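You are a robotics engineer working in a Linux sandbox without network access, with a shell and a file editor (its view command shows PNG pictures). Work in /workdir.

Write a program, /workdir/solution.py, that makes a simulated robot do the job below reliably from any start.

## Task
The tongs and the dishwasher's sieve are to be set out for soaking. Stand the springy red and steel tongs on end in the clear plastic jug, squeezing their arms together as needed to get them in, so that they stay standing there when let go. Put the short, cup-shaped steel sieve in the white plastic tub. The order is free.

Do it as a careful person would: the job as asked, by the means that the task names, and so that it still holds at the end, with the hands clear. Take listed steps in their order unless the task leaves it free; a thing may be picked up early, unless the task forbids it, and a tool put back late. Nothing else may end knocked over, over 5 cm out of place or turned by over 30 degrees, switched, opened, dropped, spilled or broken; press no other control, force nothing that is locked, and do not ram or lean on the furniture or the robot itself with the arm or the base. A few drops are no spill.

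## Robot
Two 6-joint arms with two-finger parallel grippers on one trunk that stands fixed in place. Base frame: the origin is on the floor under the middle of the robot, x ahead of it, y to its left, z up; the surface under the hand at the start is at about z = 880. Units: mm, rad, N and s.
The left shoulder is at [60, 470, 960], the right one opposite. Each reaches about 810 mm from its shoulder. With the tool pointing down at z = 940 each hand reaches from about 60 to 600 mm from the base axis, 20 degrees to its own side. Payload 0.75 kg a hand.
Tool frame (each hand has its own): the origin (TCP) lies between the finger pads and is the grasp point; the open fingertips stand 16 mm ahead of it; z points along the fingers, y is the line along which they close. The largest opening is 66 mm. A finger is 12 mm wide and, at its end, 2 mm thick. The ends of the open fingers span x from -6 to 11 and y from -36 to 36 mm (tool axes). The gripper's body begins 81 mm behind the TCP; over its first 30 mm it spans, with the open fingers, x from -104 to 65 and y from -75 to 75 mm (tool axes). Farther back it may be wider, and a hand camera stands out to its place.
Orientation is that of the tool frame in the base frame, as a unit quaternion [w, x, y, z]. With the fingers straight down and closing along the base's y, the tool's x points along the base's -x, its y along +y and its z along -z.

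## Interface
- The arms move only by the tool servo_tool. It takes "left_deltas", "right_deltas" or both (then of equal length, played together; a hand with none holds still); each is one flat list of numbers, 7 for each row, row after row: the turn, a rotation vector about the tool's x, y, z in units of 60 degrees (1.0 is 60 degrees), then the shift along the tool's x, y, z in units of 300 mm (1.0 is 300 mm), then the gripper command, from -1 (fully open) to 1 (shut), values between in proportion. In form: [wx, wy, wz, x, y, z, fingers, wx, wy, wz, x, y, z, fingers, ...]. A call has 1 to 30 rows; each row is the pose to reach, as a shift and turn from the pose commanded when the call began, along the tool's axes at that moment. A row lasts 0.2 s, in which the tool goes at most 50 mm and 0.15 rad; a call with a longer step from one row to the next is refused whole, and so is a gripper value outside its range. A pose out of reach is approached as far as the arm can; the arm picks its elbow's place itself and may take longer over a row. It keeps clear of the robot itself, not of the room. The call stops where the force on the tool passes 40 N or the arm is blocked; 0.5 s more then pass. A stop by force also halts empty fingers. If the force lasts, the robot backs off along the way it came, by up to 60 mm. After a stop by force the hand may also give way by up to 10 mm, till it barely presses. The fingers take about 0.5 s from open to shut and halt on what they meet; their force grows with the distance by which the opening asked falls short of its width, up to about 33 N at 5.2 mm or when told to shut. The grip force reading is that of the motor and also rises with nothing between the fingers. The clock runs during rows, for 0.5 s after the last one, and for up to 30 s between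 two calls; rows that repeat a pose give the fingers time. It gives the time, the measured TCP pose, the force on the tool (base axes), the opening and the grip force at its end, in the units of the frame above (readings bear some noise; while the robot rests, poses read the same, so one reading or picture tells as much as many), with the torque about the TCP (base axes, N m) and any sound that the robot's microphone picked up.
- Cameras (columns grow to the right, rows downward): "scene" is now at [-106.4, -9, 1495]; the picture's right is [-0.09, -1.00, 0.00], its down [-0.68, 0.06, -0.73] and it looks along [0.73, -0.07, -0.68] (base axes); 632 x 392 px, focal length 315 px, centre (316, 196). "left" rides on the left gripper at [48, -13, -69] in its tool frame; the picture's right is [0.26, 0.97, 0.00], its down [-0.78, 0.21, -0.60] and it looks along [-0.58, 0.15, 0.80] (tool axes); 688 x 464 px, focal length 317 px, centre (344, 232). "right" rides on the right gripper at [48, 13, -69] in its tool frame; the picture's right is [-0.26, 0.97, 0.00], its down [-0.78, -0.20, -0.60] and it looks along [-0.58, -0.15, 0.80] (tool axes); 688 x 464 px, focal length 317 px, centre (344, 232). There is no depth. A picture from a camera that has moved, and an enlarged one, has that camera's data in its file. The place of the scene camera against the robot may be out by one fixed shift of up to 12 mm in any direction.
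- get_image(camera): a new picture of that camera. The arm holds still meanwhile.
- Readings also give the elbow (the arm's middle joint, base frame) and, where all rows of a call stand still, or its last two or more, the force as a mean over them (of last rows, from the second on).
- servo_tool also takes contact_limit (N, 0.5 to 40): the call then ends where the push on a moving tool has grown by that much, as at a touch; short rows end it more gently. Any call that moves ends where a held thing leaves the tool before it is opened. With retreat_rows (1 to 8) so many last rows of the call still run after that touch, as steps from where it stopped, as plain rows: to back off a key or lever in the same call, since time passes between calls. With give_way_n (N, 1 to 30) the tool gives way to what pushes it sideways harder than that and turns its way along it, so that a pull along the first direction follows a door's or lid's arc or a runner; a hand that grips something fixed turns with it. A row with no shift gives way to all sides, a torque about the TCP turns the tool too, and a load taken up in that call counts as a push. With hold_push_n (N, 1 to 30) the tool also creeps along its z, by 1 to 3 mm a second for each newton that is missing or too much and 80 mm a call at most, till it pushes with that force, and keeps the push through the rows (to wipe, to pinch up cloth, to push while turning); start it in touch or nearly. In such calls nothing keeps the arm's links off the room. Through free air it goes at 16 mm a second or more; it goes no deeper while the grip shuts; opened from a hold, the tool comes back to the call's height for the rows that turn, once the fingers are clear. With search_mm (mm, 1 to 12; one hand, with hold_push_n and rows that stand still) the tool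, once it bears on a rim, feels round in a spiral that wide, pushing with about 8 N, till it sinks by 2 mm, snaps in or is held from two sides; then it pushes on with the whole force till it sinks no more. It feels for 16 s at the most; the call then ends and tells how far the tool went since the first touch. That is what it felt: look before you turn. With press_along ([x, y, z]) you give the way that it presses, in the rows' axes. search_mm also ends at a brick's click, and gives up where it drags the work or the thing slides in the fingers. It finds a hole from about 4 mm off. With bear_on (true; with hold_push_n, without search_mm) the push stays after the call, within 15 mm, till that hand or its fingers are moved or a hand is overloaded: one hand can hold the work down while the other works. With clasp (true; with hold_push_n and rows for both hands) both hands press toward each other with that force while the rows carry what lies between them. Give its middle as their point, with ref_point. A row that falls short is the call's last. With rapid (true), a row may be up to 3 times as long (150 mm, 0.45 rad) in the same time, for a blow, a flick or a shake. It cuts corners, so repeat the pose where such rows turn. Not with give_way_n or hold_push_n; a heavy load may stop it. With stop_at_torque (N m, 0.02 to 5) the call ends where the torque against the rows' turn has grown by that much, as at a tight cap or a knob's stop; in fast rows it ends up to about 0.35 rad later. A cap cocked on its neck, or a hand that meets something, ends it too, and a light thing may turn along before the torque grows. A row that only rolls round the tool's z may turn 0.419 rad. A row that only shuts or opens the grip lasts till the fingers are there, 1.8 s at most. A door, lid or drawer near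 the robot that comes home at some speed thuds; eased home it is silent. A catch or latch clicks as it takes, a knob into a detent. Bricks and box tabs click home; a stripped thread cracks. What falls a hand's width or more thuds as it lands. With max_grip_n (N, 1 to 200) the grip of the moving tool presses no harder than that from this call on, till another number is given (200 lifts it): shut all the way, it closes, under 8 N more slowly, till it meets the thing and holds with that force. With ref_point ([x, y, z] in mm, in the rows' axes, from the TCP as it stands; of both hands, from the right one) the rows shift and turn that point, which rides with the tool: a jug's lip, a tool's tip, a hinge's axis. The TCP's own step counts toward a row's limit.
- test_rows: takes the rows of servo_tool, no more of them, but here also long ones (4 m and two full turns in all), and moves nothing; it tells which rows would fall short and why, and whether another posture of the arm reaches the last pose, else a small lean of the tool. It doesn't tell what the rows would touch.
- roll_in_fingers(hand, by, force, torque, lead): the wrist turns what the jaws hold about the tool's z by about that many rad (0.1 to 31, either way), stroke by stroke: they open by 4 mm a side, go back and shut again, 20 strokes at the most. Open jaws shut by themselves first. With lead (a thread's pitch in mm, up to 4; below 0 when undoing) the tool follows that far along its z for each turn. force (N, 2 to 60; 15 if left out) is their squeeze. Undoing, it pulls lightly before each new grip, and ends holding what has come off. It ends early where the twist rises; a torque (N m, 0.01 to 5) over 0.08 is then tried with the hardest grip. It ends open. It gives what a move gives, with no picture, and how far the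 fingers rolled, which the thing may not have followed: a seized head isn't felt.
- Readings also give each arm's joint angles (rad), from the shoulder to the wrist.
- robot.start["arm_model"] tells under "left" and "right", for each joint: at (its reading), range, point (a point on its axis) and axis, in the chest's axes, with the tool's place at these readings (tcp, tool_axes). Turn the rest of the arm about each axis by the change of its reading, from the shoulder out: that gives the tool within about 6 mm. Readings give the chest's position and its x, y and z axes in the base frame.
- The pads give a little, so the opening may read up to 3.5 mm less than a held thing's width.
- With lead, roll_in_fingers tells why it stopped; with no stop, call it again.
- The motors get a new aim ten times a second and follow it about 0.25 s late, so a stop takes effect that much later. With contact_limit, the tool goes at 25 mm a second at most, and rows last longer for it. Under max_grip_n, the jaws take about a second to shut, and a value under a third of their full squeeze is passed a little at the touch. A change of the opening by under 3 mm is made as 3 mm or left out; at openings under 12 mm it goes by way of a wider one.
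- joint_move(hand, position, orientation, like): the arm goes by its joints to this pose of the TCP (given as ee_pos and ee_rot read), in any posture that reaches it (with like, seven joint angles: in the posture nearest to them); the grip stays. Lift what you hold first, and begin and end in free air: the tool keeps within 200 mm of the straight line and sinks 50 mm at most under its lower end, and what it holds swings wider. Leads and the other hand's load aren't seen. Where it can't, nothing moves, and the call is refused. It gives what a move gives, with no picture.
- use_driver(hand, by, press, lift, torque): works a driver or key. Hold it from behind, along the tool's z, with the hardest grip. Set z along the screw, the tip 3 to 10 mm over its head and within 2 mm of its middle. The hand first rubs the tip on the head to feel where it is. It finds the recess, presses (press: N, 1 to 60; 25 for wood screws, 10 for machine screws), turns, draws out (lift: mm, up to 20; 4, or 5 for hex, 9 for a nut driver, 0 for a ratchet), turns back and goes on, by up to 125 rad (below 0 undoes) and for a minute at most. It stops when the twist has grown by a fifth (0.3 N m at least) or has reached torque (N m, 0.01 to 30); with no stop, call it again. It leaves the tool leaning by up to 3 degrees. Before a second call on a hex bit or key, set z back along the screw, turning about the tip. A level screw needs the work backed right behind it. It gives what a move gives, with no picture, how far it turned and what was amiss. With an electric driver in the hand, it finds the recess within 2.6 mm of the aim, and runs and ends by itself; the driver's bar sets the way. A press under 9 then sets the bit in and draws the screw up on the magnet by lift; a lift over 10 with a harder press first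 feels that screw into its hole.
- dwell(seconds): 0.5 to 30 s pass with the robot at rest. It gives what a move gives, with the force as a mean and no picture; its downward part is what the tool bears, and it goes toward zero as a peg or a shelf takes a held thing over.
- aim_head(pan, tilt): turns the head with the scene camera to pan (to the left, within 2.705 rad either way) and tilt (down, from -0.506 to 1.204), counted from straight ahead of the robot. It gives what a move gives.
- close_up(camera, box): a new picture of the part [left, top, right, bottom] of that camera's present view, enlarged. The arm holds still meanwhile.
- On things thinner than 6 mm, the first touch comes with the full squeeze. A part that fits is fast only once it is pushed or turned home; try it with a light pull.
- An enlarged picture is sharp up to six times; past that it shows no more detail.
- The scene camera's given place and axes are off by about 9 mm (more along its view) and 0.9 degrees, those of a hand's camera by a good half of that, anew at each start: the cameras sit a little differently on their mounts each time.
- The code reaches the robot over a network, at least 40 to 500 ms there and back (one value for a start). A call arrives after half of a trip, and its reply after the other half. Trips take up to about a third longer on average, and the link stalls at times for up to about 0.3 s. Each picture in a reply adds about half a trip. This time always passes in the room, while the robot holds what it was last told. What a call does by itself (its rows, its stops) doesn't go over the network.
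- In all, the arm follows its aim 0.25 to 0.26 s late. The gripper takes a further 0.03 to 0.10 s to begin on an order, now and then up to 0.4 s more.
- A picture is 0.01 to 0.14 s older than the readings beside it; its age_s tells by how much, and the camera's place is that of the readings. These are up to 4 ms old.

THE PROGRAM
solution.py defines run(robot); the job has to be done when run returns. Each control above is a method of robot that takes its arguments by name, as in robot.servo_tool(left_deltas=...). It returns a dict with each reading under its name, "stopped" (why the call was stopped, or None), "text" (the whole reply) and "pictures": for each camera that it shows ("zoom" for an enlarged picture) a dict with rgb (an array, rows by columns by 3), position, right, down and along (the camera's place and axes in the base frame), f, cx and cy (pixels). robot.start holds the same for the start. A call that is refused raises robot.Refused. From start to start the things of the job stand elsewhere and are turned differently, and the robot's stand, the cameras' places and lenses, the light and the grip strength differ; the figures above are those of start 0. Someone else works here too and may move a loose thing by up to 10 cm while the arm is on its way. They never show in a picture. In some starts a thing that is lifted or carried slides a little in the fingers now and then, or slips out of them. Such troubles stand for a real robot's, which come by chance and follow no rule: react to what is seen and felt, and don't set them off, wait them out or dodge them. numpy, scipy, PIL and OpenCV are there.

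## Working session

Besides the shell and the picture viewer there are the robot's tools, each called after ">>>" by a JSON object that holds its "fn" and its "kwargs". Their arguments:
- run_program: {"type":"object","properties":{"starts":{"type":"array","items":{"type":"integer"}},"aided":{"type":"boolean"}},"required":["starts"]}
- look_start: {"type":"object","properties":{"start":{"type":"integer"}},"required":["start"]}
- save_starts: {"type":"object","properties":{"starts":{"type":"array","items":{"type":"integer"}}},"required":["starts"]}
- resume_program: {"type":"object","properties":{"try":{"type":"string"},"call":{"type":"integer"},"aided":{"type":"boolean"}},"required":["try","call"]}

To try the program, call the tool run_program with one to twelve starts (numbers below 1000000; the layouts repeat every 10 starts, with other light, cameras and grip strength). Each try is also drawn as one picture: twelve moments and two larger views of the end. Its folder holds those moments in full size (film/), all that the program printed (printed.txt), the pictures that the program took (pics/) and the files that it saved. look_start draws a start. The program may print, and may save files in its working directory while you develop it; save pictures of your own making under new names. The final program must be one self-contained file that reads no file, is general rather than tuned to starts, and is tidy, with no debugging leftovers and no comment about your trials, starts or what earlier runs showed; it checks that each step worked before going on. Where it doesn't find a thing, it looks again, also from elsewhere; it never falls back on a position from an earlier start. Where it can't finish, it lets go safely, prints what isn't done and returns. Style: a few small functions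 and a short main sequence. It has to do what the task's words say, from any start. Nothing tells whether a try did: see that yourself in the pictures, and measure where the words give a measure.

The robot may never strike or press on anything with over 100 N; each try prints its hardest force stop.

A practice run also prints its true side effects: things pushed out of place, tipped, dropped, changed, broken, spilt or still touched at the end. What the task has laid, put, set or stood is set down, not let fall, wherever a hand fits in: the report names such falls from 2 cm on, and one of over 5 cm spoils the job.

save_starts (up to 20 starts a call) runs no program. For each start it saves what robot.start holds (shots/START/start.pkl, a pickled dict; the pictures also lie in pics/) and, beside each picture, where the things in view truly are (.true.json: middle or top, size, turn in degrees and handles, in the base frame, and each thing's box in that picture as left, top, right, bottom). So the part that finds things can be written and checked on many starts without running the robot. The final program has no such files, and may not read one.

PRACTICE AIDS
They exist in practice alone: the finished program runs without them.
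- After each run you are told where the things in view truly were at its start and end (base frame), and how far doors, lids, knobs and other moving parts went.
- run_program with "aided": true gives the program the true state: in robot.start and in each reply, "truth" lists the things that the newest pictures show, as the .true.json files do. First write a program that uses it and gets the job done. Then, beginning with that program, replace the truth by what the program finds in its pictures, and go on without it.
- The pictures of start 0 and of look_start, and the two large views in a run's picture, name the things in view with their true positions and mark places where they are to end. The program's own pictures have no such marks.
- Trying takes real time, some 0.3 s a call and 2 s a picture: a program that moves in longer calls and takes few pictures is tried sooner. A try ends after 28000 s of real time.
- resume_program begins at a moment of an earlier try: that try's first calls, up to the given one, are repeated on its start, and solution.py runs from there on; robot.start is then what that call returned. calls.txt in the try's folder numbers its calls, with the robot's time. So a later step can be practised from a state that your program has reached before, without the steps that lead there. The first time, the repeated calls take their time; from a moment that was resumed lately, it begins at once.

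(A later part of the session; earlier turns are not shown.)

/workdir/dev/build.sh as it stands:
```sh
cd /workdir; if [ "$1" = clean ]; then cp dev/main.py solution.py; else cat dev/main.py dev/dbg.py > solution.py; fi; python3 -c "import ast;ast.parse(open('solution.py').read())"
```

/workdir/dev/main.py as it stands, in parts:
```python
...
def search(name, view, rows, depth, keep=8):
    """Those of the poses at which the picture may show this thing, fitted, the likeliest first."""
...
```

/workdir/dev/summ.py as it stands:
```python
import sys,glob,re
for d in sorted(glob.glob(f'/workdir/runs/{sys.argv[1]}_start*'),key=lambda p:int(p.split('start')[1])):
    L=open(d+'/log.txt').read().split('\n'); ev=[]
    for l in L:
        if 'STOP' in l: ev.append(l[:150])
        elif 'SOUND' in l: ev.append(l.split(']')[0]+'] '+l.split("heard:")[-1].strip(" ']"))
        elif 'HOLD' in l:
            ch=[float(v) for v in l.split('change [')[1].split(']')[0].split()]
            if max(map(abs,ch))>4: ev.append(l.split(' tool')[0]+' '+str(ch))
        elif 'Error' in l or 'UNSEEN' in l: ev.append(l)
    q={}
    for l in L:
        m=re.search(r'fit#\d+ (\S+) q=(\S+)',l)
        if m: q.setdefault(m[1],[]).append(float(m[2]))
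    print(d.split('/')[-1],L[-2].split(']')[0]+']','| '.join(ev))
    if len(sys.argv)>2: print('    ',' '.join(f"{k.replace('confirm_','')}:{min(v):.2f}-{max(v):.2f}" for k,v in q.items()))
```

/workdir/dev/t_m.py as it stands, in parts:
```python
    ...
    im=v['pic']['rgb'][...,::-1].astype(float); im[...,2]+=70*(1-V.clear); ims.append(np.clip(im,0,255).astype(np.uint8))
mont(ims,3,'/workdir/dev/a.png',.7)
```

>>> {"fn": "run_program", "kwargs": {"starts": [1410,1418,318,284,10], "aided": true}}

```text
start 1410: the program ran to its end; ended at 226 s after 124 calls; force stops 0; side effects: none; picture: runs/029_start1410/film.png
truly, at the start (base frame, mm): serving tongs middle [336.0, 150.0, 877.0], turned -90.0 degrees; dosing jug middle [654.0, 56.0, 938.0], turned -144.0 degrees; tank sieve middle [441.0, 100.0, 912.0], turned 70.0 degrees; food tub middle [719.0, 227.0, 900.0], turned 177.0 degrees; tongs' arm middle [370.0, 150.0, 876.0], turned to -0.0 degrees (shut 0.0, open 15.0); fork drawer middle [396.0, -557.0, 737.0], slid to 0.0 (shut 0.0, open 368.0)
truly, at the end (base frame, mm): serving tongs middle [597.0, 115.0, 988.0], turned -33.0 degrees; dosing jug middle [601.0, 79.0, 938.0], turned -145.0 degrees; tank sieve middle [711.0, 231.0, 916.0], turned 112.0 degrees; food tub middle [719.0, 227.0, 900.0], turned 177.0 degrees; fork drawer middle [396.0, -557.0, 737.0], slid to 0.0 (shut 0.0, open 368.0)
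truly, parts that move: tongs' arm turns from 0 (shut) to 15 (open) degrees: -0 at the start, -0 to 15 on the way, 1.3 at the end; fork drawer slides from 0 (shut) to 368 (open) mm: 0 at the start, 0 to 0 on the way, 0 at the end; spray gun turns from -35 (shut) to 35 (open) degrees: 0 at the start, 0 to 0 on the way, 0 at the end; spray gun trigger turns from 0 (shut) to 7 (open) degrees: -0 at the start, -0 to -0 on the way, -0 at the end; swivel spout turns from -50 (shut) to 4 (open) degrees: 0 at the start, 0 to 0 on the way, 0 at the end; cold tap head turns from 0 (shut) to 90 (open) degrees: 0 at the start, 0 to 0 on the way, 0 at the end; hot tap head turns from 0 (shut) to 90 (open) degrees: 0 at the start, 0 to 0 on the way, 0 at the end

start 1418: the program ran to its end; ended at 254 s after 132 calls; force stops 0; side effects: none; picture: runs/029_start1418/film.png
truly, at the start (base frame, mm): serving tongs middle [336.0, 50.0, 877.0], turned -90.0 degrees; dosing jug middle [650.0, -43.0, 938.0], turned 32.0 degrees; tank sieve middle [448.0, 42.0, 912.0], turned 177.0 degrees; food tub middle [719.0, 134.0, 900.0], turned 0.0 degrees; tongs' arm middle [370.0, 50.0, 876.0], turned to -0.0 degrees (shut 0.0, open 15.0)
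truly, at the end (base frame, mm): serving tongs middle [632.0, -24.0, 989.0], turned -62.0 degrees; dosing jug middle [649.0, -43.0, 938.0], turned 33.0 degrees; tank sieve middle [714.0, 137.0, 916.0], turned -167.0 degrees; food tub middle [719.0, 134.0, 900.0], turned 0.0 degrees; spray gun trigger middle [745.0, 427.0, 1181.0], turned to -0.0 degrees (shut 0.0, open 7.0); spray gun middle [745.0, 397.0, 1162.0], turned to 0.0 degrees (shut -35.0, open 35.0); swivel spout middle [746.0, 480.0, 1167.0], turned to 0.0 degrees (shut -50.0, open 4.0)
truly, parts that move: tongs' arm turns from 0 (shut) to 15 (open) degrees: -0 at the start, -0 to 15 on the way, 0.9 at the end; spray gun turns from -35 (shut) to 35 (open) degrees: 0 at the start, 0 to 0 on the way, 0 at the end; swivel spout turns from -50 (shut) to 4 (open) degrees: 0 at the start, 0 to 0 on the way, 0 at the end; spray gun trigger turns from 0 (shut) to 7 (open) degrees: -0 at the start, -0 to -0 on the way, -0 at the end; spout valve turns from 0 (shut) to 90 (open) degrees: 90 at the start, 90 to 90 on the way, 90 at the end; spray hose turns from -40 (shut) to 40 (open) degrees: 0 at the start, 0 to 0 on the way, 0 at the end; cold tap head turns from 0 (shut) to 90 (open) degrees: 0 at the start, 0 to 0 on the way, 0 at the end
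the hand camera does not find the sieve where expected

start 318: the program ran to its end; ended at 231 s after 127 calls; force stops 0; side effects: none; picture: runs/029_start318/film.png
truly, at the start (base frame, mm): serving tongs middle [336.0, 50.0, 877.0], turned -90.0 degrees; dosing jug middle [650.0, -43.0, 938.0], turned 32.0 degrees; tank sieve middle [448.0, 42.0, 912.0], turned 177.0 degrees; food tub middle [719.0, 134.0, 900.0], turned 0.0 degrees; tongs' arm middle [370.0, 50.0, 876.0], turned to -0.0 degrees (shut 0.0, open 15.0)
truly, at the end (base frame, mm): serving tongs middle [633.0, -24.0, 989.0], turned -62.0 degrees; dosing jug middle [651.0, -43.0, 938.0], turned 32.0 degrees; tank sieve middle [707.0, 140.0, 916.0], turned 168.0 degrees; food tub middle [719.0, 134.0, 900.0], turned 0.0 degrees; spray gun trigger middle [745.0, 427.0, 1181.0], turned to -0.0 degrees (shut 0.0, open 7.0); spray gun middle [745.0, 397.0, 1162.0], turned to 0.0 degrees (shut -35.0, open 35.0); swivel spout middle [746.0, 480.0, 1167.0], turned to 0.0 degrees (shut -50.0, open 4.0)
truly, parts that move: tongs' arm turns from 0 (shut) to 15 (open) degrees: -0 at the start, -0 to 15 on the way, 0.9 at the end; spray gun turns from -35 (shut) to 35 (open) degrees: 0 at the start, 0 to 0 on the way, 0 at the end; swivel spout turns from -50 (shut) to 4 (open) degrees: 0 at the start, 0 to 0 on the way, 0 at the end; spray gun trigger turns from 0 (shut) to 7 (open) degrees: -0 at the start, -0 to -0 on the way, -0 at the end; cold tap head turns from 0 (shut) to 90 (open) degrees: 0 at the start, 0 to 0 on the way, 0 at the end; spout valve turns from 0 (shut) to 90 (open) degrees: 90 at the start, 90 to 90 on the way, 90 at the end; spray hose turns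 from -40 (shut) to 40 (open) degrees: 0 at the start, 0 to 0 on the way, 0 at the end

start 284: the program ran to its end; ended at 233 s after 130 calls; force stops 0; side effects: none; picture: runs/029_start284/film.png
truly, at the start (base frame, mm): serving tongs middle [336.0, 100.0, 877.0], turned -90.0 degrees; dosing jug middle [451.0, 48.0, 938.0], turned 174.0 degrees; tank sieve middle [477.0, 196.0, 912.0], turned -89.0 degrees; food tub middle [648.0, 115.0, 900.0], turned 114.0 degrees; tongs' arm middle [370.0, 100.0, 876.0], turned to -0.0 degrees (shut 0.0, open 15.0)
truly, at the end (base frame, mm): serving tongs middle [456.0, 71.0, 989.0], turned -40.0 degrees; dosing jug middle [452.0, 47.0, 938.0], turned 174.0 degrees; tank sieve middle [648.0, 117.0, 916.0], turned -50.0 degrees; food tub middle [648.0, 115.0, 900.0], turned 114.0 degrees; tongs' arm middle [435.0, 46.0, 989.0], turned to 0.4 degrees (shut 0.0, open 15.0); spray gun middle [745.0, 447.0, 1162.0], turned to 0.0 degrees (shut -35.0, open 35.0); spray gun trigger middle [745.0, 477.0, 1181.0], turned to -0.0 degrees (shut 0.0, open 7.0); swivel spout middle [746.0, 530.0, 1167.0], turned to 0.0 degrees (shut -50.0, open 4.0)
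truly, parts that move: tongs' arm turns from 0 (shut) to 15 (open) degrees: -0 at the start, -0 to 15 on the way, 0.4 at the end; spray gun turns from -35 (shut) to 35 (open) degrees: 0 at the start, 0 to 0 on the way, 0 at the end; spray gun trigger turns from 0 (shut) to 7 (open) degrees: -0 at the start, -0 to -0 on the way, -0 at the end; spout valve turns from 0 (shut) to 90 (open) degrees: 90 at the start, 90 to 90 on the way, 90 at the end; swivel spout turns from -50 (shut) to 4 (open) degrees: 0 at the start, 0 to 0 on the way, 0 at the end; cold tap head turns from 0 (shut) to 90 (open) degrees: 0 at the start, 0 to 0 on the way, 0 at the end
the hand camera does not find the sieve where expected

start 10: the program ran to its end; ended at 249 s after 136 calls; force stops 0; side effects: none; picture: runs/029_start10/film.png
truly, at the start (base frame, mm): serving tongs middle [336.0, 150.0, 877.0], turned -90.0 degrees; dosing jug middle [654.0, 56.0, 938.0], turned -144.0 degrees; tank sieve middle [441.0, 100.0, 912.0], turned 70.0 degrees; food tub middle [719.0, 227.0, 900.0], turned 177.0 degrees; tongs' arm middle [370.0, 150.0, 876.0], turned to -0.0 degrees (shut 0.0, open 15.0); fork drawer middle [396.0, -557.0, 737.0], slid to 0.0 (shut 0.0, open 368.0)
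truly, at the end (base frame, mm): serving tongs middle [663.0, 97.0, 990.0], turned -52.0 degrees; dosing jug middle [655.0, 56.0, 938.0], turned -144.0 degrees; tank sieve middle [711.0, 226.0, 916.0], turned 123.0 degrees; food tub middle [719.0, 227.0, 900.0], turned 177.0 degrees; fork drawer middle [396.0, -557.0, 737.0], slid to 0.0 (shut 0.0, open 368.0)
truly, parts that move: tongs' arm turns from 0 (shut) to 15 (open) degrees: -0 at the start, -0 to 15 on the way, 0.1 at the end; fork drawer slides from 0 (shut) to 368 (open) mm: 0 at the start, 0 to 0 on the way, 0 at the end; spray gun turns from -35 (shut) to 35 (open) degrees: 0 at the start, 0 to 0 on the way, 0 at the end; swivel spout turns from -50 (shut) to 4 (open) degrees: 0 at the start, 0 to 0 on the way, 0 at the end; hot tap head turns from 0 (shut) to 90 (open) degrees: 0 at the start, 0 to 0 on the way, 0 at the end; spray hose turns from -40 (shut) to 40 (open) degrees: 0 at the start, 0 to 0 on the way, 0 at the end; cold tap head turns from 0 (shut) to 90 (open) degrees: 0 at the start, 0 to 0 on the way, 0 at the end; spray gun trigger turns from 0 (shut) to 7 (open) degrees: -0 at the start, -0 to -0 on the way, -0 at the end
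```

```bash
cd /workdir && cat > dev/ht.sh <<'E'
for d in /workdir/runs/$1_start*; do echo -n "${d##*start}: "; grep -h 'HOLD tongs\|check_hold' $d/log.txt | python3 -c "
import sys,re
L=sys.stdin.read().split('\n'); o=[]
for a,b in zip(L,L[1:]):
    if 'HOLD tongs' in b: o.append(re.search(r'ev (\[.*?\])',a)[1].replace(' ','').replace('0.','.')+b.split('tilt')[1].replace(' true ','/')+('!' if 'UNSEEN' in a else ''))
print(' | '.join(o))"; done
E
sh dev/ht.sh 029; python3 dev/summ.py 029 | sed 's/\[[0-9]*\] thud|* *//'
```

```text
10: [.41,.32] 0/0 | [.52,.21] 125/126 | [.43,.17] 114/114 | [.35,.22] 108/108
1410: [.32,.32] 51/45 | [.21,.04] 123/122 | [.14,.07] 122/120 | [.16,.11] 116/114
1418: [.4,.25] 11/13 | [.52,.28] 127/128 | [.48,.26] 118/118 | [.39,.24] 111/111
284: [.39,.52] 2/3 | [.15,.47] 109/108 | [.05,.46] 100/100 | [.1,.43] 101/101
318: [.41,.43] 0/0 | [.53,.44] 126/127 | [.47,.49] 114/115 | [.36,.44] 108/108
029_start10 [237] [101] HOLD sieve [-4.6, -0.0, 6.2]| [109] HOLD sieve [3.7, 4.8, -7.8]| 
029_start284 [224] [110] HOLD sieve [2.2, 14.6, -0.6]| [122] HOLD sieve [4.8, 3.9, -2.7]| [186] HOLD tongs [-0.2, 9.5, 0.4]
029_start318 [220] [183] HOLD tongs [0.3, 4.7, 1.4]
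029_start1410 [216] [95] HOLD sieve [-4.3, -24.9, -12.1]| [104] HOLD sieve [0.5, -4.3, -2.1]| [109] HOLD sieve [-4.5, 9.2, 2.3]| [161] HOLD tongs [0.9, 50.9, 1.3]| [176] HOLD tongs [-0.9, -5.2, -2.0]
029_start1418 [250] [126] HOLD sieve [-4.0, 22.9, 10.2]| [190] HOLD tongs [-0.4, 10.8, -0.7]
```

```bash
cd /workdir && sh dev/build.sh clean && cp solution.py dev/cand_030.py && md5sum solution.py && grep -c "DEBUG\|truth\|pickle" solution.py; wc -l solution.py
```

```text
259f8f21dec263f459b50884bbb2f367  solution.py
0
934 solution.py
```

>>> {"fn": "run_program", "kwargs": {"starts": [2520,2521,2522,2523,2524,2525,2526,2527,2528,2529]}}

```text
start 2520: the program ran to its end; ended at 225 s after 140 calls; force stops 0; side effects: none; picture: runs/030_start2520/film.png
truly, at the start (base frame, mm): serving tongs middle [336.0, 150.0, 877.0], turned -90.0 degrees; dosing jug middle [654.0, 56.0, 938.0], turned -144.0 degrees; tank sieve middle [441.0, 100.0, 912.0], turned 70.0 degrees; food tub middle [719.0, 227.0, 900.0], turned 177.0 degrees; tongs' arm middle [370.0, 150.0, 876.0], turned to -0.0 degrees (shut 0.0, open 15.0); fork drawer middle [396.0, -557.0, 737.0], slid to 0.0 (shut 0.0, open 368.0)
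truly, at the end (base frame, mm): serving tongs middle [665.0, 96.0, 989.0], turned -56.0 degrees; dosing jug middle [655.0, 55.0, 938.0], turned -144.0 degrees; tank sieve middle [706.0, 233.0, 916.0], turned 118.0 degrees; food tub middle [719.0, 227.0, 900.0], turned 177.0 degrees; fork drawer middle [396.0, -557.0, 737.0], slid to 0.0 (shut 0.0, open 368.0)
truly, parts that move: tongs' arm turns from 0 (shut) to 15 (open) degrees: -0 at the start, -0 to 15 on the way, 1.1 at the end; fork drawer slides from 0 (shut) to 368 (open) mm: 0 at the start, 0 to 0 on the way, 0 at the end; spray gun turns from -35 (shut) to 35 (open) degrees: 0 at the start, 0 to 0 on the way, 0 at the end; swivel spout turns from -50 (shut) to 4 (open) degrees: 0 at the start, 0 to 0 on the way, 0 at the end; spray hose turns from -40 (shut) to 40 (open) degrees: 0 at the start, 0 to 0 on the way, 0 at the end; cold tap head turns from 0 (shut) to 90 (open) degrees: 0 at the start, 0 to 0 on the way, 0 at the end

start 2521: the program ran to its end; ended at 215 s after 119 calls; force stops 0; side effects: none; picture: runs/030_start2521/film.png
truly, at the start (base frame, mm): serving tongs middle [377.0, 37.0, 877.0], turned -95.0 degrees; dosing jug middle [543.0, -50.0, 938.0], turned -176.0 degrees; tank sieve middle [500.0, 91.0, 912.0], turned -107.0 degrees; food tub middle [704.0, 128.0, 900.0], turned 8.0 degrees; tongs' arm middle [411.0, 35.0, 876.0], turned to -0.0 degrees (shut 0.0, open 15.0)
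truly, at the end (base frame, mm): serving tongs middle [564.0, -19.0, 989.0], turned -73.0 degrees; dosing jug middle [543.0, -51.0, 938.0], turned -176.0 degrees; tank sieve middle [710.0, 127.0, 916.0], turned -57.0 degrees; food tub middle [704.0, 128.0, 900.0], turned 8.0 degrees; spray gun trigger middle [745.0, 427.0, 1181.0], turned to -0.0 degrees (shut 0.0, open 7.0); spray gun middle [745.0, 397.0, 1162.0], turned to 0.0 degrees (shut -35.0, open 35.0); swivel spout middle [746.0, 480.0, 1167.0], turned to 0.0 degrees (shut -50.0, open 4.0)
truly, parts that move: tongs' arm turns from 0 (shut) to 15 (open) degrees: -0 at the start, -0 to 15 on the way, 0.1 at the end; spray gun trigger turns from 0 (shut) to 7 (open) degrees: -0 at the start, -0 to -0 on the way, -0 at the end; spray gun turns from -35 (shut) to 35 (open) degrees: 0 at the start, 0 to 0 on the way, 0 at the end; swivel spout turns from -50 (shut) to 4 (open) degrees: 0 at the start, 0 to 0 on the way, 0 at the end; cold tap head turns from 0 (shut) to 90 (open) degrees: 0 at the start, 0 to 0 on the way, 0 at the end; spout valve turns from 0 (shut) to 90 (open) degrees: 90 at the start, 90 to 90 on the way, 90 at the end; spray hose turns from -40 (shut) to 40 (open) degrees: 0 at the start, 0 to 0 on the way, 0 at the end

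start 2522: the program ran to its end; ended at 191 s after 120 calls; force stops 0; side effects: none; picture: runs/030_start2522/film.png
truly, at the start (base frame, mm): serving tongs middle [339.0, 171.0, 877.0], turned -91.0 degrees; dosing jug middle [503.0, 65.0, 938.0], turned 65.0 degrees; tank sieve middle [513.0, 223.0, 912.0], turned -2.0 degrees; food tub middle [713.0, 181.0, 900.0], turned -1.0 degrees; tongs' arm middle [373.0, 171.0, 876.0], turned to -0.0 degrees (shut 0.0, open 15.0); fork drawer middle [396.0, -557.0, 737.0], slid to 0.0 (shut 0.0, open 368.0)
truly, at the end (base frame, mm): serving tongs middle [479.0, 73.0, 989.0], turned -30.0 degrees; dosing jug middle [503.0, 65.0, 938.0], turned 64.0 degrees; tank sieve middle [710.0, 180.0, 916.0], turned -20.0 degrees; food tub middle [713.0, 181.0, 900.0], turned -1.0 degrees; spray gun middle [745.0, 497.0, 1162.0], turned to 0.0 degrees (shut -35.0, open 35.0); fork drawer middle [396.0, -557.0, 737.0], slid to 0.0 (shut 0.0, open 368.0); spray gun trigger middle [745.0, 527.0, 1181.0], turned to -0.0 degrees (shut 0.0, open 7.0); tongs' arm middle [463.0, 45.0, 989.0], turned to 0.8 degrees (shut 0.0, open 15.0)
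truly, parts that move: tongs' arm turns from 0 (shut) to 15 (open) degrees: -0 at the start, -0 to 15 on the way, 0.8 at the end; fork drawer slides from 0 (shut) to 368 (open) mm: 0 at the start, 0 to 0 on the way, 0 at the end; spray gun turns from -35 (shut) to 35 (open) degrees: 0 at the start, 0 to 0 on the way, 0 at the end; swivel spout turns from -50 (shut) to 4 (open) degrees: 0 at the start, 0 to 0 on the way, 0 at the end; cold tap head turns from 0 (shut) to 90 (open) degrees: 0 at the start, 0 to 0 on the way, 0 at the end; spout valve turns from 0 (shut) to 90 (open) degrees: 90 at the start, 90 to 90 on the way, 90 at the end; spray hose turns from -40 (shut) to 40 (open) degrees: 0 at the start, 0 to 0 on the way, 0 at the end; spray gun trigger turns from 0 (shut) to 7 (open) degrees: -0 at the start, -0 to -0 on the way, -0 at the end

start 2523: the program ran to its end; ended at 252 s after 130 calls; force stops 0; side effects: none; picture: runs/030_start2523/film.png
truly, at the start (base frame, mm): serving tongs middle [336.0, 50.0, 877.0], turned -90.0 degrees; dosing jug middle [592.0, -48.0, 938.0], turned 12.0 degrees; tank sieve middle [431.0, 55.0, 912.0], turned -88.0 degrees; food tub middle [705.0, 110.0, 900.0], turned -2.0 degrees; tongs' arm middle [370.0, 50.0, 876.0], turned to -0.0 degrees (shut 0.0, open 15.0)
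truly, at the end (base frame, mm): serving tongs middle [575.0, -22.0, 989.0], turned -70.0 degrees; dosing jug middle [592.0, -48.0, 938.0], turned 12.0 degrees; tank sieve middle [696.0, 113.0, 916.0], turned -63.0 degrees; food tub middle [705.0, 110.0, 900.0], turned -2.0 degrees; spray gun trigger middle [745.0, 427.0, 1181.0], turned to -0.0 degrees (shut 0.0, open 7.0); spray gun middle [745.0, 397.0, 1162.0], turned to 0.0 degrees (shut -35.0, open 35.0); swivel spout middle [746.0, 480.0, 1167.0], turned to 0.0 degrees (shut -50.0, open 4.0)
truly, parts that move: tongs' arm turns from 0 (shut) to 15 (open) degrees: -0 at the start, -0 to 15 on the way, 0.1 at the end; spray gun turns from -35 (shut) to 35 (open) degrees: 0 at the start, 0 to 0 on the way, 0 at the end; spout valve turns from 0 (shut) to 90 (open) degrees: 90 at the start, 90 to 90 on the way, 90 at the end; spray hose turns from -40 (shut) to 40 (open) degrees: 0 at the start, 0 to 0 on the way, 0 at the end; spray gun trigger turns from 0 (shut) to 7 (open) degrees: -0 at the start, -0 to -0 on the way, -0 at the end; swivel spout turns from -50 (shut) to 4 (open) degrees: 0 at the start, 0 to 0 on the way, 0 at the end; cold tap head turns from 0 (shut) to 90 (open) degrees: 0 at the start, 0 to 0 on the way, 0 at the end
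the hand camera does not find the sieve where expected

start 2524: the program ran to its end; ended at 215 s after 124 calls; force stops 0; side effects: none; picture: runs/030_start2524/film.png
truly, at the start (base frame, mm): serving tongs middle [336.0, 100.0, 877.0], turned -90.0 degrees; dosing jug middle [451.0, 48.0, 938.0], turned 174.0 degrees; tank sieve middle [477.0, 196.0, 912.0], turned -89.0 degrees; food tub middle [648.0, 115.0, 900.0], turned 114.0 degrees; tongs' arm middle [370.0, 100.0, 876.0], turned to -0.0 degrees (shut 0.0, open 15.0)
truly, at the end (base frame, mm): serving tongs middle [429.0, 125.0, 989.0], turned -31.0 degrees; dosing jug middle [430.0, 101.0, 938.0], turned 173.0 degrees; tank sieve middle [651.0, 116.0, 916.0], turned -64.0 degrees; food tub middle [648.0, 115.0, 900.0], turned 114.0 degrees; tongs' arm middle [411.0, 96.0, 989.0], turned to -0.0 degrees (shut 0.0, open 15.0); spray gun middle [745.0, 447.0, 1162.0], turned to 0.0 degrees (shut -35.0, open 35.0); spray gun trigger middle [745.0, 477.0, 1181.0], turned to -0.0 degrees (shut 0.0, open 7.0); swivel spout middle [746.0, 530.0, 1167.0], turned to 0.0 degrees (shut -50.0, open 4.0)
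truly, parts that move: tongs' arm turns from 0 (shut) to 15 (open) degrees: -0 at the start, -0 to 15 on the way, -0 at the end; spray gun turns from -35 (shut) to 35 (open) degrees: 0 at the start, 0 to 0 on the way, 0 at the end; cold tap head turns from 0 (shut) to 90 (open) degrees: 0 at the start, 0 to 0 on the way, 0 at the end; spray gun trigger turns from 0 (shut) to 7 (open) degrees: -0 at the start, -0 to -0 on the way, -0 at the end; swivel spout turns from -50 (shut) to 4 (open) degrees: 0 at the start, 0 to 0 on the way, 0 at the end

start 2525: the program ran to its end; ended at 216 s after 124 calls; force stops 0; side effects: none; picture: runs/030_start2525/film.png
truly, at the start (base frame, mm): serving tongs middle [336.0, 150.0, 877.0], turned -90.0 degrees; dosing jug middle [462.0, 79.0, 938.0], turned 94.0 degrees; tank sieve middle [512.0, 243.0, 912.0], turned -32.0 degrees; food tub middle [713.0, 138.0, 900.0], turned 78.0 degrees; tongs' arm middle [370.0, 150.0, 876.0], turned to -0.0 degrees (shut 0.0, open 15.0); fork drawer middle [396.0, -557.0, 737.0], slid to 0.0 (shut 0.0, open 368.0)
truly, at the end (base frame, mm): serving tongs middle [506.0, 92.0, 989.0], turned -32.0 degrees; dosing jug middle [523.0, 88.0, 938.0], turned 93.0 degrees; tank sieve middle [699.0, 140.0, 916.0], turned -32.0 degrees; food tub middle [713.0, 138.0, 900.0], turned 78.0 degrees; fork drawer middle [396.0, -557.0, 737.0], slid to 0.0 (shut 0.0, open 368.0); tongs' arm middle [489.0, 65.0, 989.0], turned to 0.6 degrees (shut 0.0, open 15.0); spray gun middle [745.0, 497.0, 1162.0], turned to 0.0 degrees (shut -35.0, open 35.0); spray gun trigger middle [745.0, 527.0, 1181.0], turned to -0.0 degrees (shut 0.0, open 7.0)
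truly, parts that move: tongs' arm turns from 0 (shut) to 15 (open) degrees: -0 at the start, -0 to 15 on the way, 0.6 at the end; fork drawer slides from 0 (shut) to 368 (open) mm: 0 at the start, 0 to 0 on the way, 0 at the end; spray gun turns from -35 (shut) to 35 (open) degrees: 0 at the start, 0 to 0 on the way, 0 at the end; spray gun trigger turns from 0 (shut) to 7 (open) degrees: -0 at the start, -0 to -0 on the way, -0 at the end; cold tap head turns from 0 (shut) to 90 (open) degrees: 0 at the start, 0 to 0 on the way, 0 at the end

start 2526: the program ran to its end; ended at 228 s after 108 calls; force stops 0; side effects: none; picture: runs/030_start2526/film.png
truly, at the start (base frame, mm): serving tongs middle [336.0, 50.0, 877.0], turned -90.0 degrees; dosing jug middle [560.0, -54.0, 938.0], turned -90.0 degrees; tank sieve middle [427.0, 21.0, 912.0], turned 53.0 degrees; food tub middle [667.0, 119.0, 900.0], turned -13.0 degrees; tongs' arm middle [370.0, 50.0, 876.0], turned to -0.0 degrees (shut 0.0, open 15.0)
truly, at the end (base frame, mm): serving tongs middle [563.0, -4.0, 989.0], turned -74.0 degrees; dosing jug middle [560.0, -54.0, 938.0], turned -90.0 degrees; tank sieve middle [667.0, 118.0, 916.0], turned 105.0 degrees; food tub middle [667.0, 119.0, 900.0], turned -13.0 degrees; spray gun middle [745.0, 397.0, 1162.0], turned to 0.0 degrees (shut -35.0, open 35.0); spray gun trigger middle [745.0, 427.0, 1181.0], turned to -0.0 degrees (shut 0.0, open 7.0); swivel spout middle [746.0, 480.0, 1167.0], turned to 0.0 degrees (shut -50.0, open 4.0)
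truly, parts that move: tongs' arm turns from 0 (shut) to 15 (open) degrees: -0 at the start, -0 to 15 on the way, 0 at the end; spray gun trigger turns from 0 (shut) to 7 (open) degrees: -0 at the start, -0 to -0 on the way, -0 at the end; spray gun turns from -35 (shut) to 35 (open) degrees: 0 at the start, 0 to 0 on the way, 0 at the end; swivel spout turns from -50 (shut) to 4 (open) degrees: 0 at the start, 0 to 0 on the way, 0 at the end; cold tap head turns from 0 (shut) to 90 (open) degrees: 0 at the start, 0 to 0 on the way, 0 at the end; spout valve turns from 0 (shut) to 90 (open) degrees: 90 at the start, 90 to 90 on the way, 90 at the end

start 2527: the program ran to its end; ended at 217 s after 138 calls; force stops 0; side effects: none; picture: runs/030_start2527/film.png
truly, at the start (base frame, mm): serving tongs middle [404.0, 198.0, 877.0], turned -92.0 degrees; dosing jug middle [539.0, 58.0, 938.0], turned 170.0 degrees; tank sieve middle [511.0, 215.0, 912.0], turned 64.0 degrees; food tub middle [719.0, 186.0, 900.0], turned 178.0 degrees; tongs' arm middle [438.0, 198.0, 876.0], turned to -0.0 degrees (shut 0.0, open 15.0); fork drawer middle [396.0, -557.0, 737.0], slid to 0.0 (shut 0.0, open 368.0)
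truly, at the end (base frame, mm): serving tongs middle [554.0, 85.0, 989.0], turned -56.0 degrees; dosing jug middle [539.0, 58.0, 938.0], turned 170.0 degrees; tank sieve middle [713.0, 183.0, 916.0], turned 114.0 degrees; food tub middle [719.0, 186.0, 900.0], turned 178.0 degrees; fork drawer middle [396.0, -557.0, 737.0], slid to 0.0 (shut 0.0, open 368.0); spray gun middle [745.0, 497.0, 1162.0], turned to 0.0 degrees (shut -35.0, open 35.0)
truly, parts that move: tongs' arm turns from 0 (shut) to 15 (open) degrees: -0 at the start, -0 to 15 on the way, 0.3 at the end; fork drawer slides from 0 (shut) to 368 (open) mm: 0 at the start, 0 to 0 on the way, 0 at the end; spray gun turns from -35 (shut) to 35 (open) degrees: 0 at the start, 0 to 0 on the way, 0 at the end; swivel spout turns from -50 (shut) to 4 (open) degrees: 0 at the start, 0 to 0 on the way, 0 at the end; spout valve turns from 0 (shut) to 90 (open) degrees: 90 at the start, 90 to 90 on the way, 90 at the end; spray hose turns from -40 (shut) to 40 (open) degrees: 0 at the start, 0 to 0 on the way, 0 at the end; cold tap head turns from 0 (shut) to 90 (open) degrees: 0 at the start, 0 to 0 on the way, 0 at the end
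the hand camera does not find the sieve where expected

start 2528: the program ran to its end; ended at 211 s after 141 calls; force stops 0; side effects: none; picture: runs/030_start2528/film.png
truly, at the start (base frame, mm): serving tongs middle [336.0, 50.0, 877.0], turned -90.0 degrees; dosing jug middle [650.0, -43.0, 938.0], turned 32.0 degrees; tank sieve middle [448.0, 42.0, 912.0], turned 177.0 degrees; food tub middle [719.0, 134.0, 900.0], turned 0.0 degrees; tongs' arm middle [370.0, 50.0, 876.0], turned to -0.0 degrees (shut 0.0, open 15.0)
truly, at the end (base frame, mm): serving tongs middle [635.0, -23.0, 989.0], turned -64.0 degrees; dosing jug middle [650.0, -43.0, 938.0], turned 32.0 degrees; tank sieve middle [720.0, 137.0, 916.0], turned 158.0 degrees; food tub middle [719.0, 134.0, 900.0], turned 0.0 degrees; spray gun trigger middle [745.0, 427.0, 1181.0], turned to -0.0 degrees (shut 0.0, open 7.0); spray gun middle [745.0, 397.0, 1162.0], turned to 0.0 degrees (shut -35.0, open 35.0); swivel spout middle [746.0, 480.0, 1167.0], turned to 0.0 degrees (shut -50.0, open 4.0)
truly, parts that move: tongs' arm turns from 0 (shut) to 15 (open) degrees: -0 at the start, -0 to 15 on the way, 0.3 at the end; spray gun turns from -35 (shut) to 35 (open) degrees: 0 at the start, 0 to 0 on the way, 0 at the end; swivel spout turns from -50 (shut) to 4 (open) degrees: 0 at the start, 0 to 0 on the way, 0 at the end; spout valve turns from 0 (shut) to 90 (open) degrees: 90 at the start, 90 to 90 on the way, 90 at the end; hot tap head turns from 0 (shut) to 90 (open) degrees: 0 at the start, 0 to 0 on the way, 0 at the end; spray hose turns from -40 (shut) to 40 (open) degrees: 0 at the start, 0 to 0 on the way, 0 at the end; spray gun trigger turns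 from 0 (shut) to 7 (open) degrees: -0 at the start, -0 to -0 on the way, -0 at the end; cold tap head turns from 0 (shut) to 90 (open) degrees: 0 at the start, 0 to 0 on the way, 0 at the end

start 2529: the program ran to its end; ended at 219 s after 137 calls; force stops 0; side effects: none; picture: runs/030_start2529/film.png
truly, at the start (base frame, mm): serving tongs middle [336.0, 150.0, 877.0], turned -90.0 degrees; dosing jug middle [522.0, 51.0, 938.0], turned -100.0 degrees; tank sieve middle [419.0, 207.0, 912.0], turned 92.0 degrees; food tub middle [730.0, 173.0, 900.0], turned -87.0 degrees; tongs' arm middle [370.0, 150.0, 876.0], turned to -0.0 degrees (shut 0.0, open 15.0); fork drawer middle [396.0, -557.0, 737.0], slid to 0.0 (shut 0.0, open 368.0)
truly, at the end (base frame, mm): serving tongs middle [506.0, 95.0, 989.0], turned -31.0 degrees; dosing jug middle [522.0, 50.0, 938.0], turned -100.0 degrees; tank sieve middle [723.0, 177.0, 916.0], turned 117.0 degrees; food tub middle [730.0, 173.0, 900.0], turned -87.0 degrees; fork drawer middle [396.0, -557.0, 737.0], slid to 0.0 (shut 0.0, open 368.0); tongs' arm middle [489.0, 67.0, 989.0], turned to 0.7 degrees (shut 0.0, open 15.0)
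truly, parts that move: tongs' arm turns from 0 (shut) to 15 (open) degrees: -0 at the start, -0 to 15 on the way, 0.7 at the end; fork drawer slides from 0 (shut) to 368 (open) mm: 0 at the start, 0 to 0 on the way, 0 at the end; spray gun turns from -35 (shut) to 35 (open) degrees: 0 at the start, 0 to 0 on the way, 0 at the end; swivel spout turns from -50 (shut) to 4 (open) degrees: 0 at the start, 0 to 0 on the way, 0 at the end; hot tap head turns from 0 (shut) to 90 (open) degrees: 0 at the start, 0 to 0 on the way, 0 at the end; spray hose turns from -40 (shut) to 40 (open) degrees: 0 at the start, 0 to 0 on the way, 0 at the end; cold tap head turns from 0 (shut) to 90 (open) degrees: 0 at the start, 0 to 0 on the way, 0 at the end
the hand camera does not find the sieve where expected
```

```bash
cd /workdir && python3 - <<'E'
import glob,cv2,numpy as np
T=[]
for d in sorted(glob.glob('runs/030_start*')):
    im=cv2.imread(sorted(glob.glob(d+'/film/*.png'))[-1]); h,w=im.shape[:2]
    c=cv2.resize(im[int(.2*h):int(.68*h),int(.42*w):int(.7*w)],(260,276)); cv2.putText(c,d[-4:],(4,18),0,.6,(0,0,255),2); T.append(c)
cv2.imwrite('dev/a.png',np.vstack([np.hstack(T[:5]),np.hstack(T[5:])]))
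E
cmp solution.py runs/030_start2529/solution.py && echo "solution.py is the tested file"; grep -n "#" solution.py | grep -iv "^[0-9]*:# ----" | grep -i "start\|trial\|\brun\b\|debug"
```

```text
solution.py is the tested file
```

View /workdir/dev/a.png

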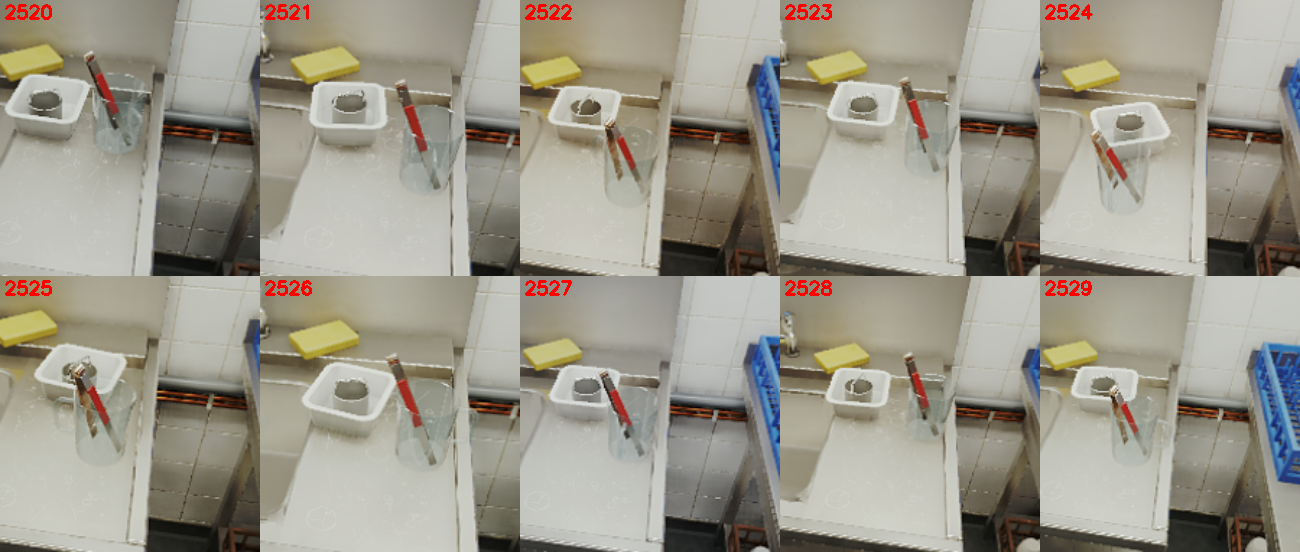

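```bash
cd /workdir && md5sum solution.py dev/cand_030.py && wc -l solution.py && python3 -c "import ast;ast.parse(open('solution.py').read());print('ok')" && grep -nE "open\(|pickle|truth|imwrite|np\.save|np\.load" solution.py | head
```

```text
259f8f21dec263f459b50884bbb2f367  solution.py
259f8f21dec263f459b50884bbb2f367  dev/cand_030.py
934 solution.py
ok
```

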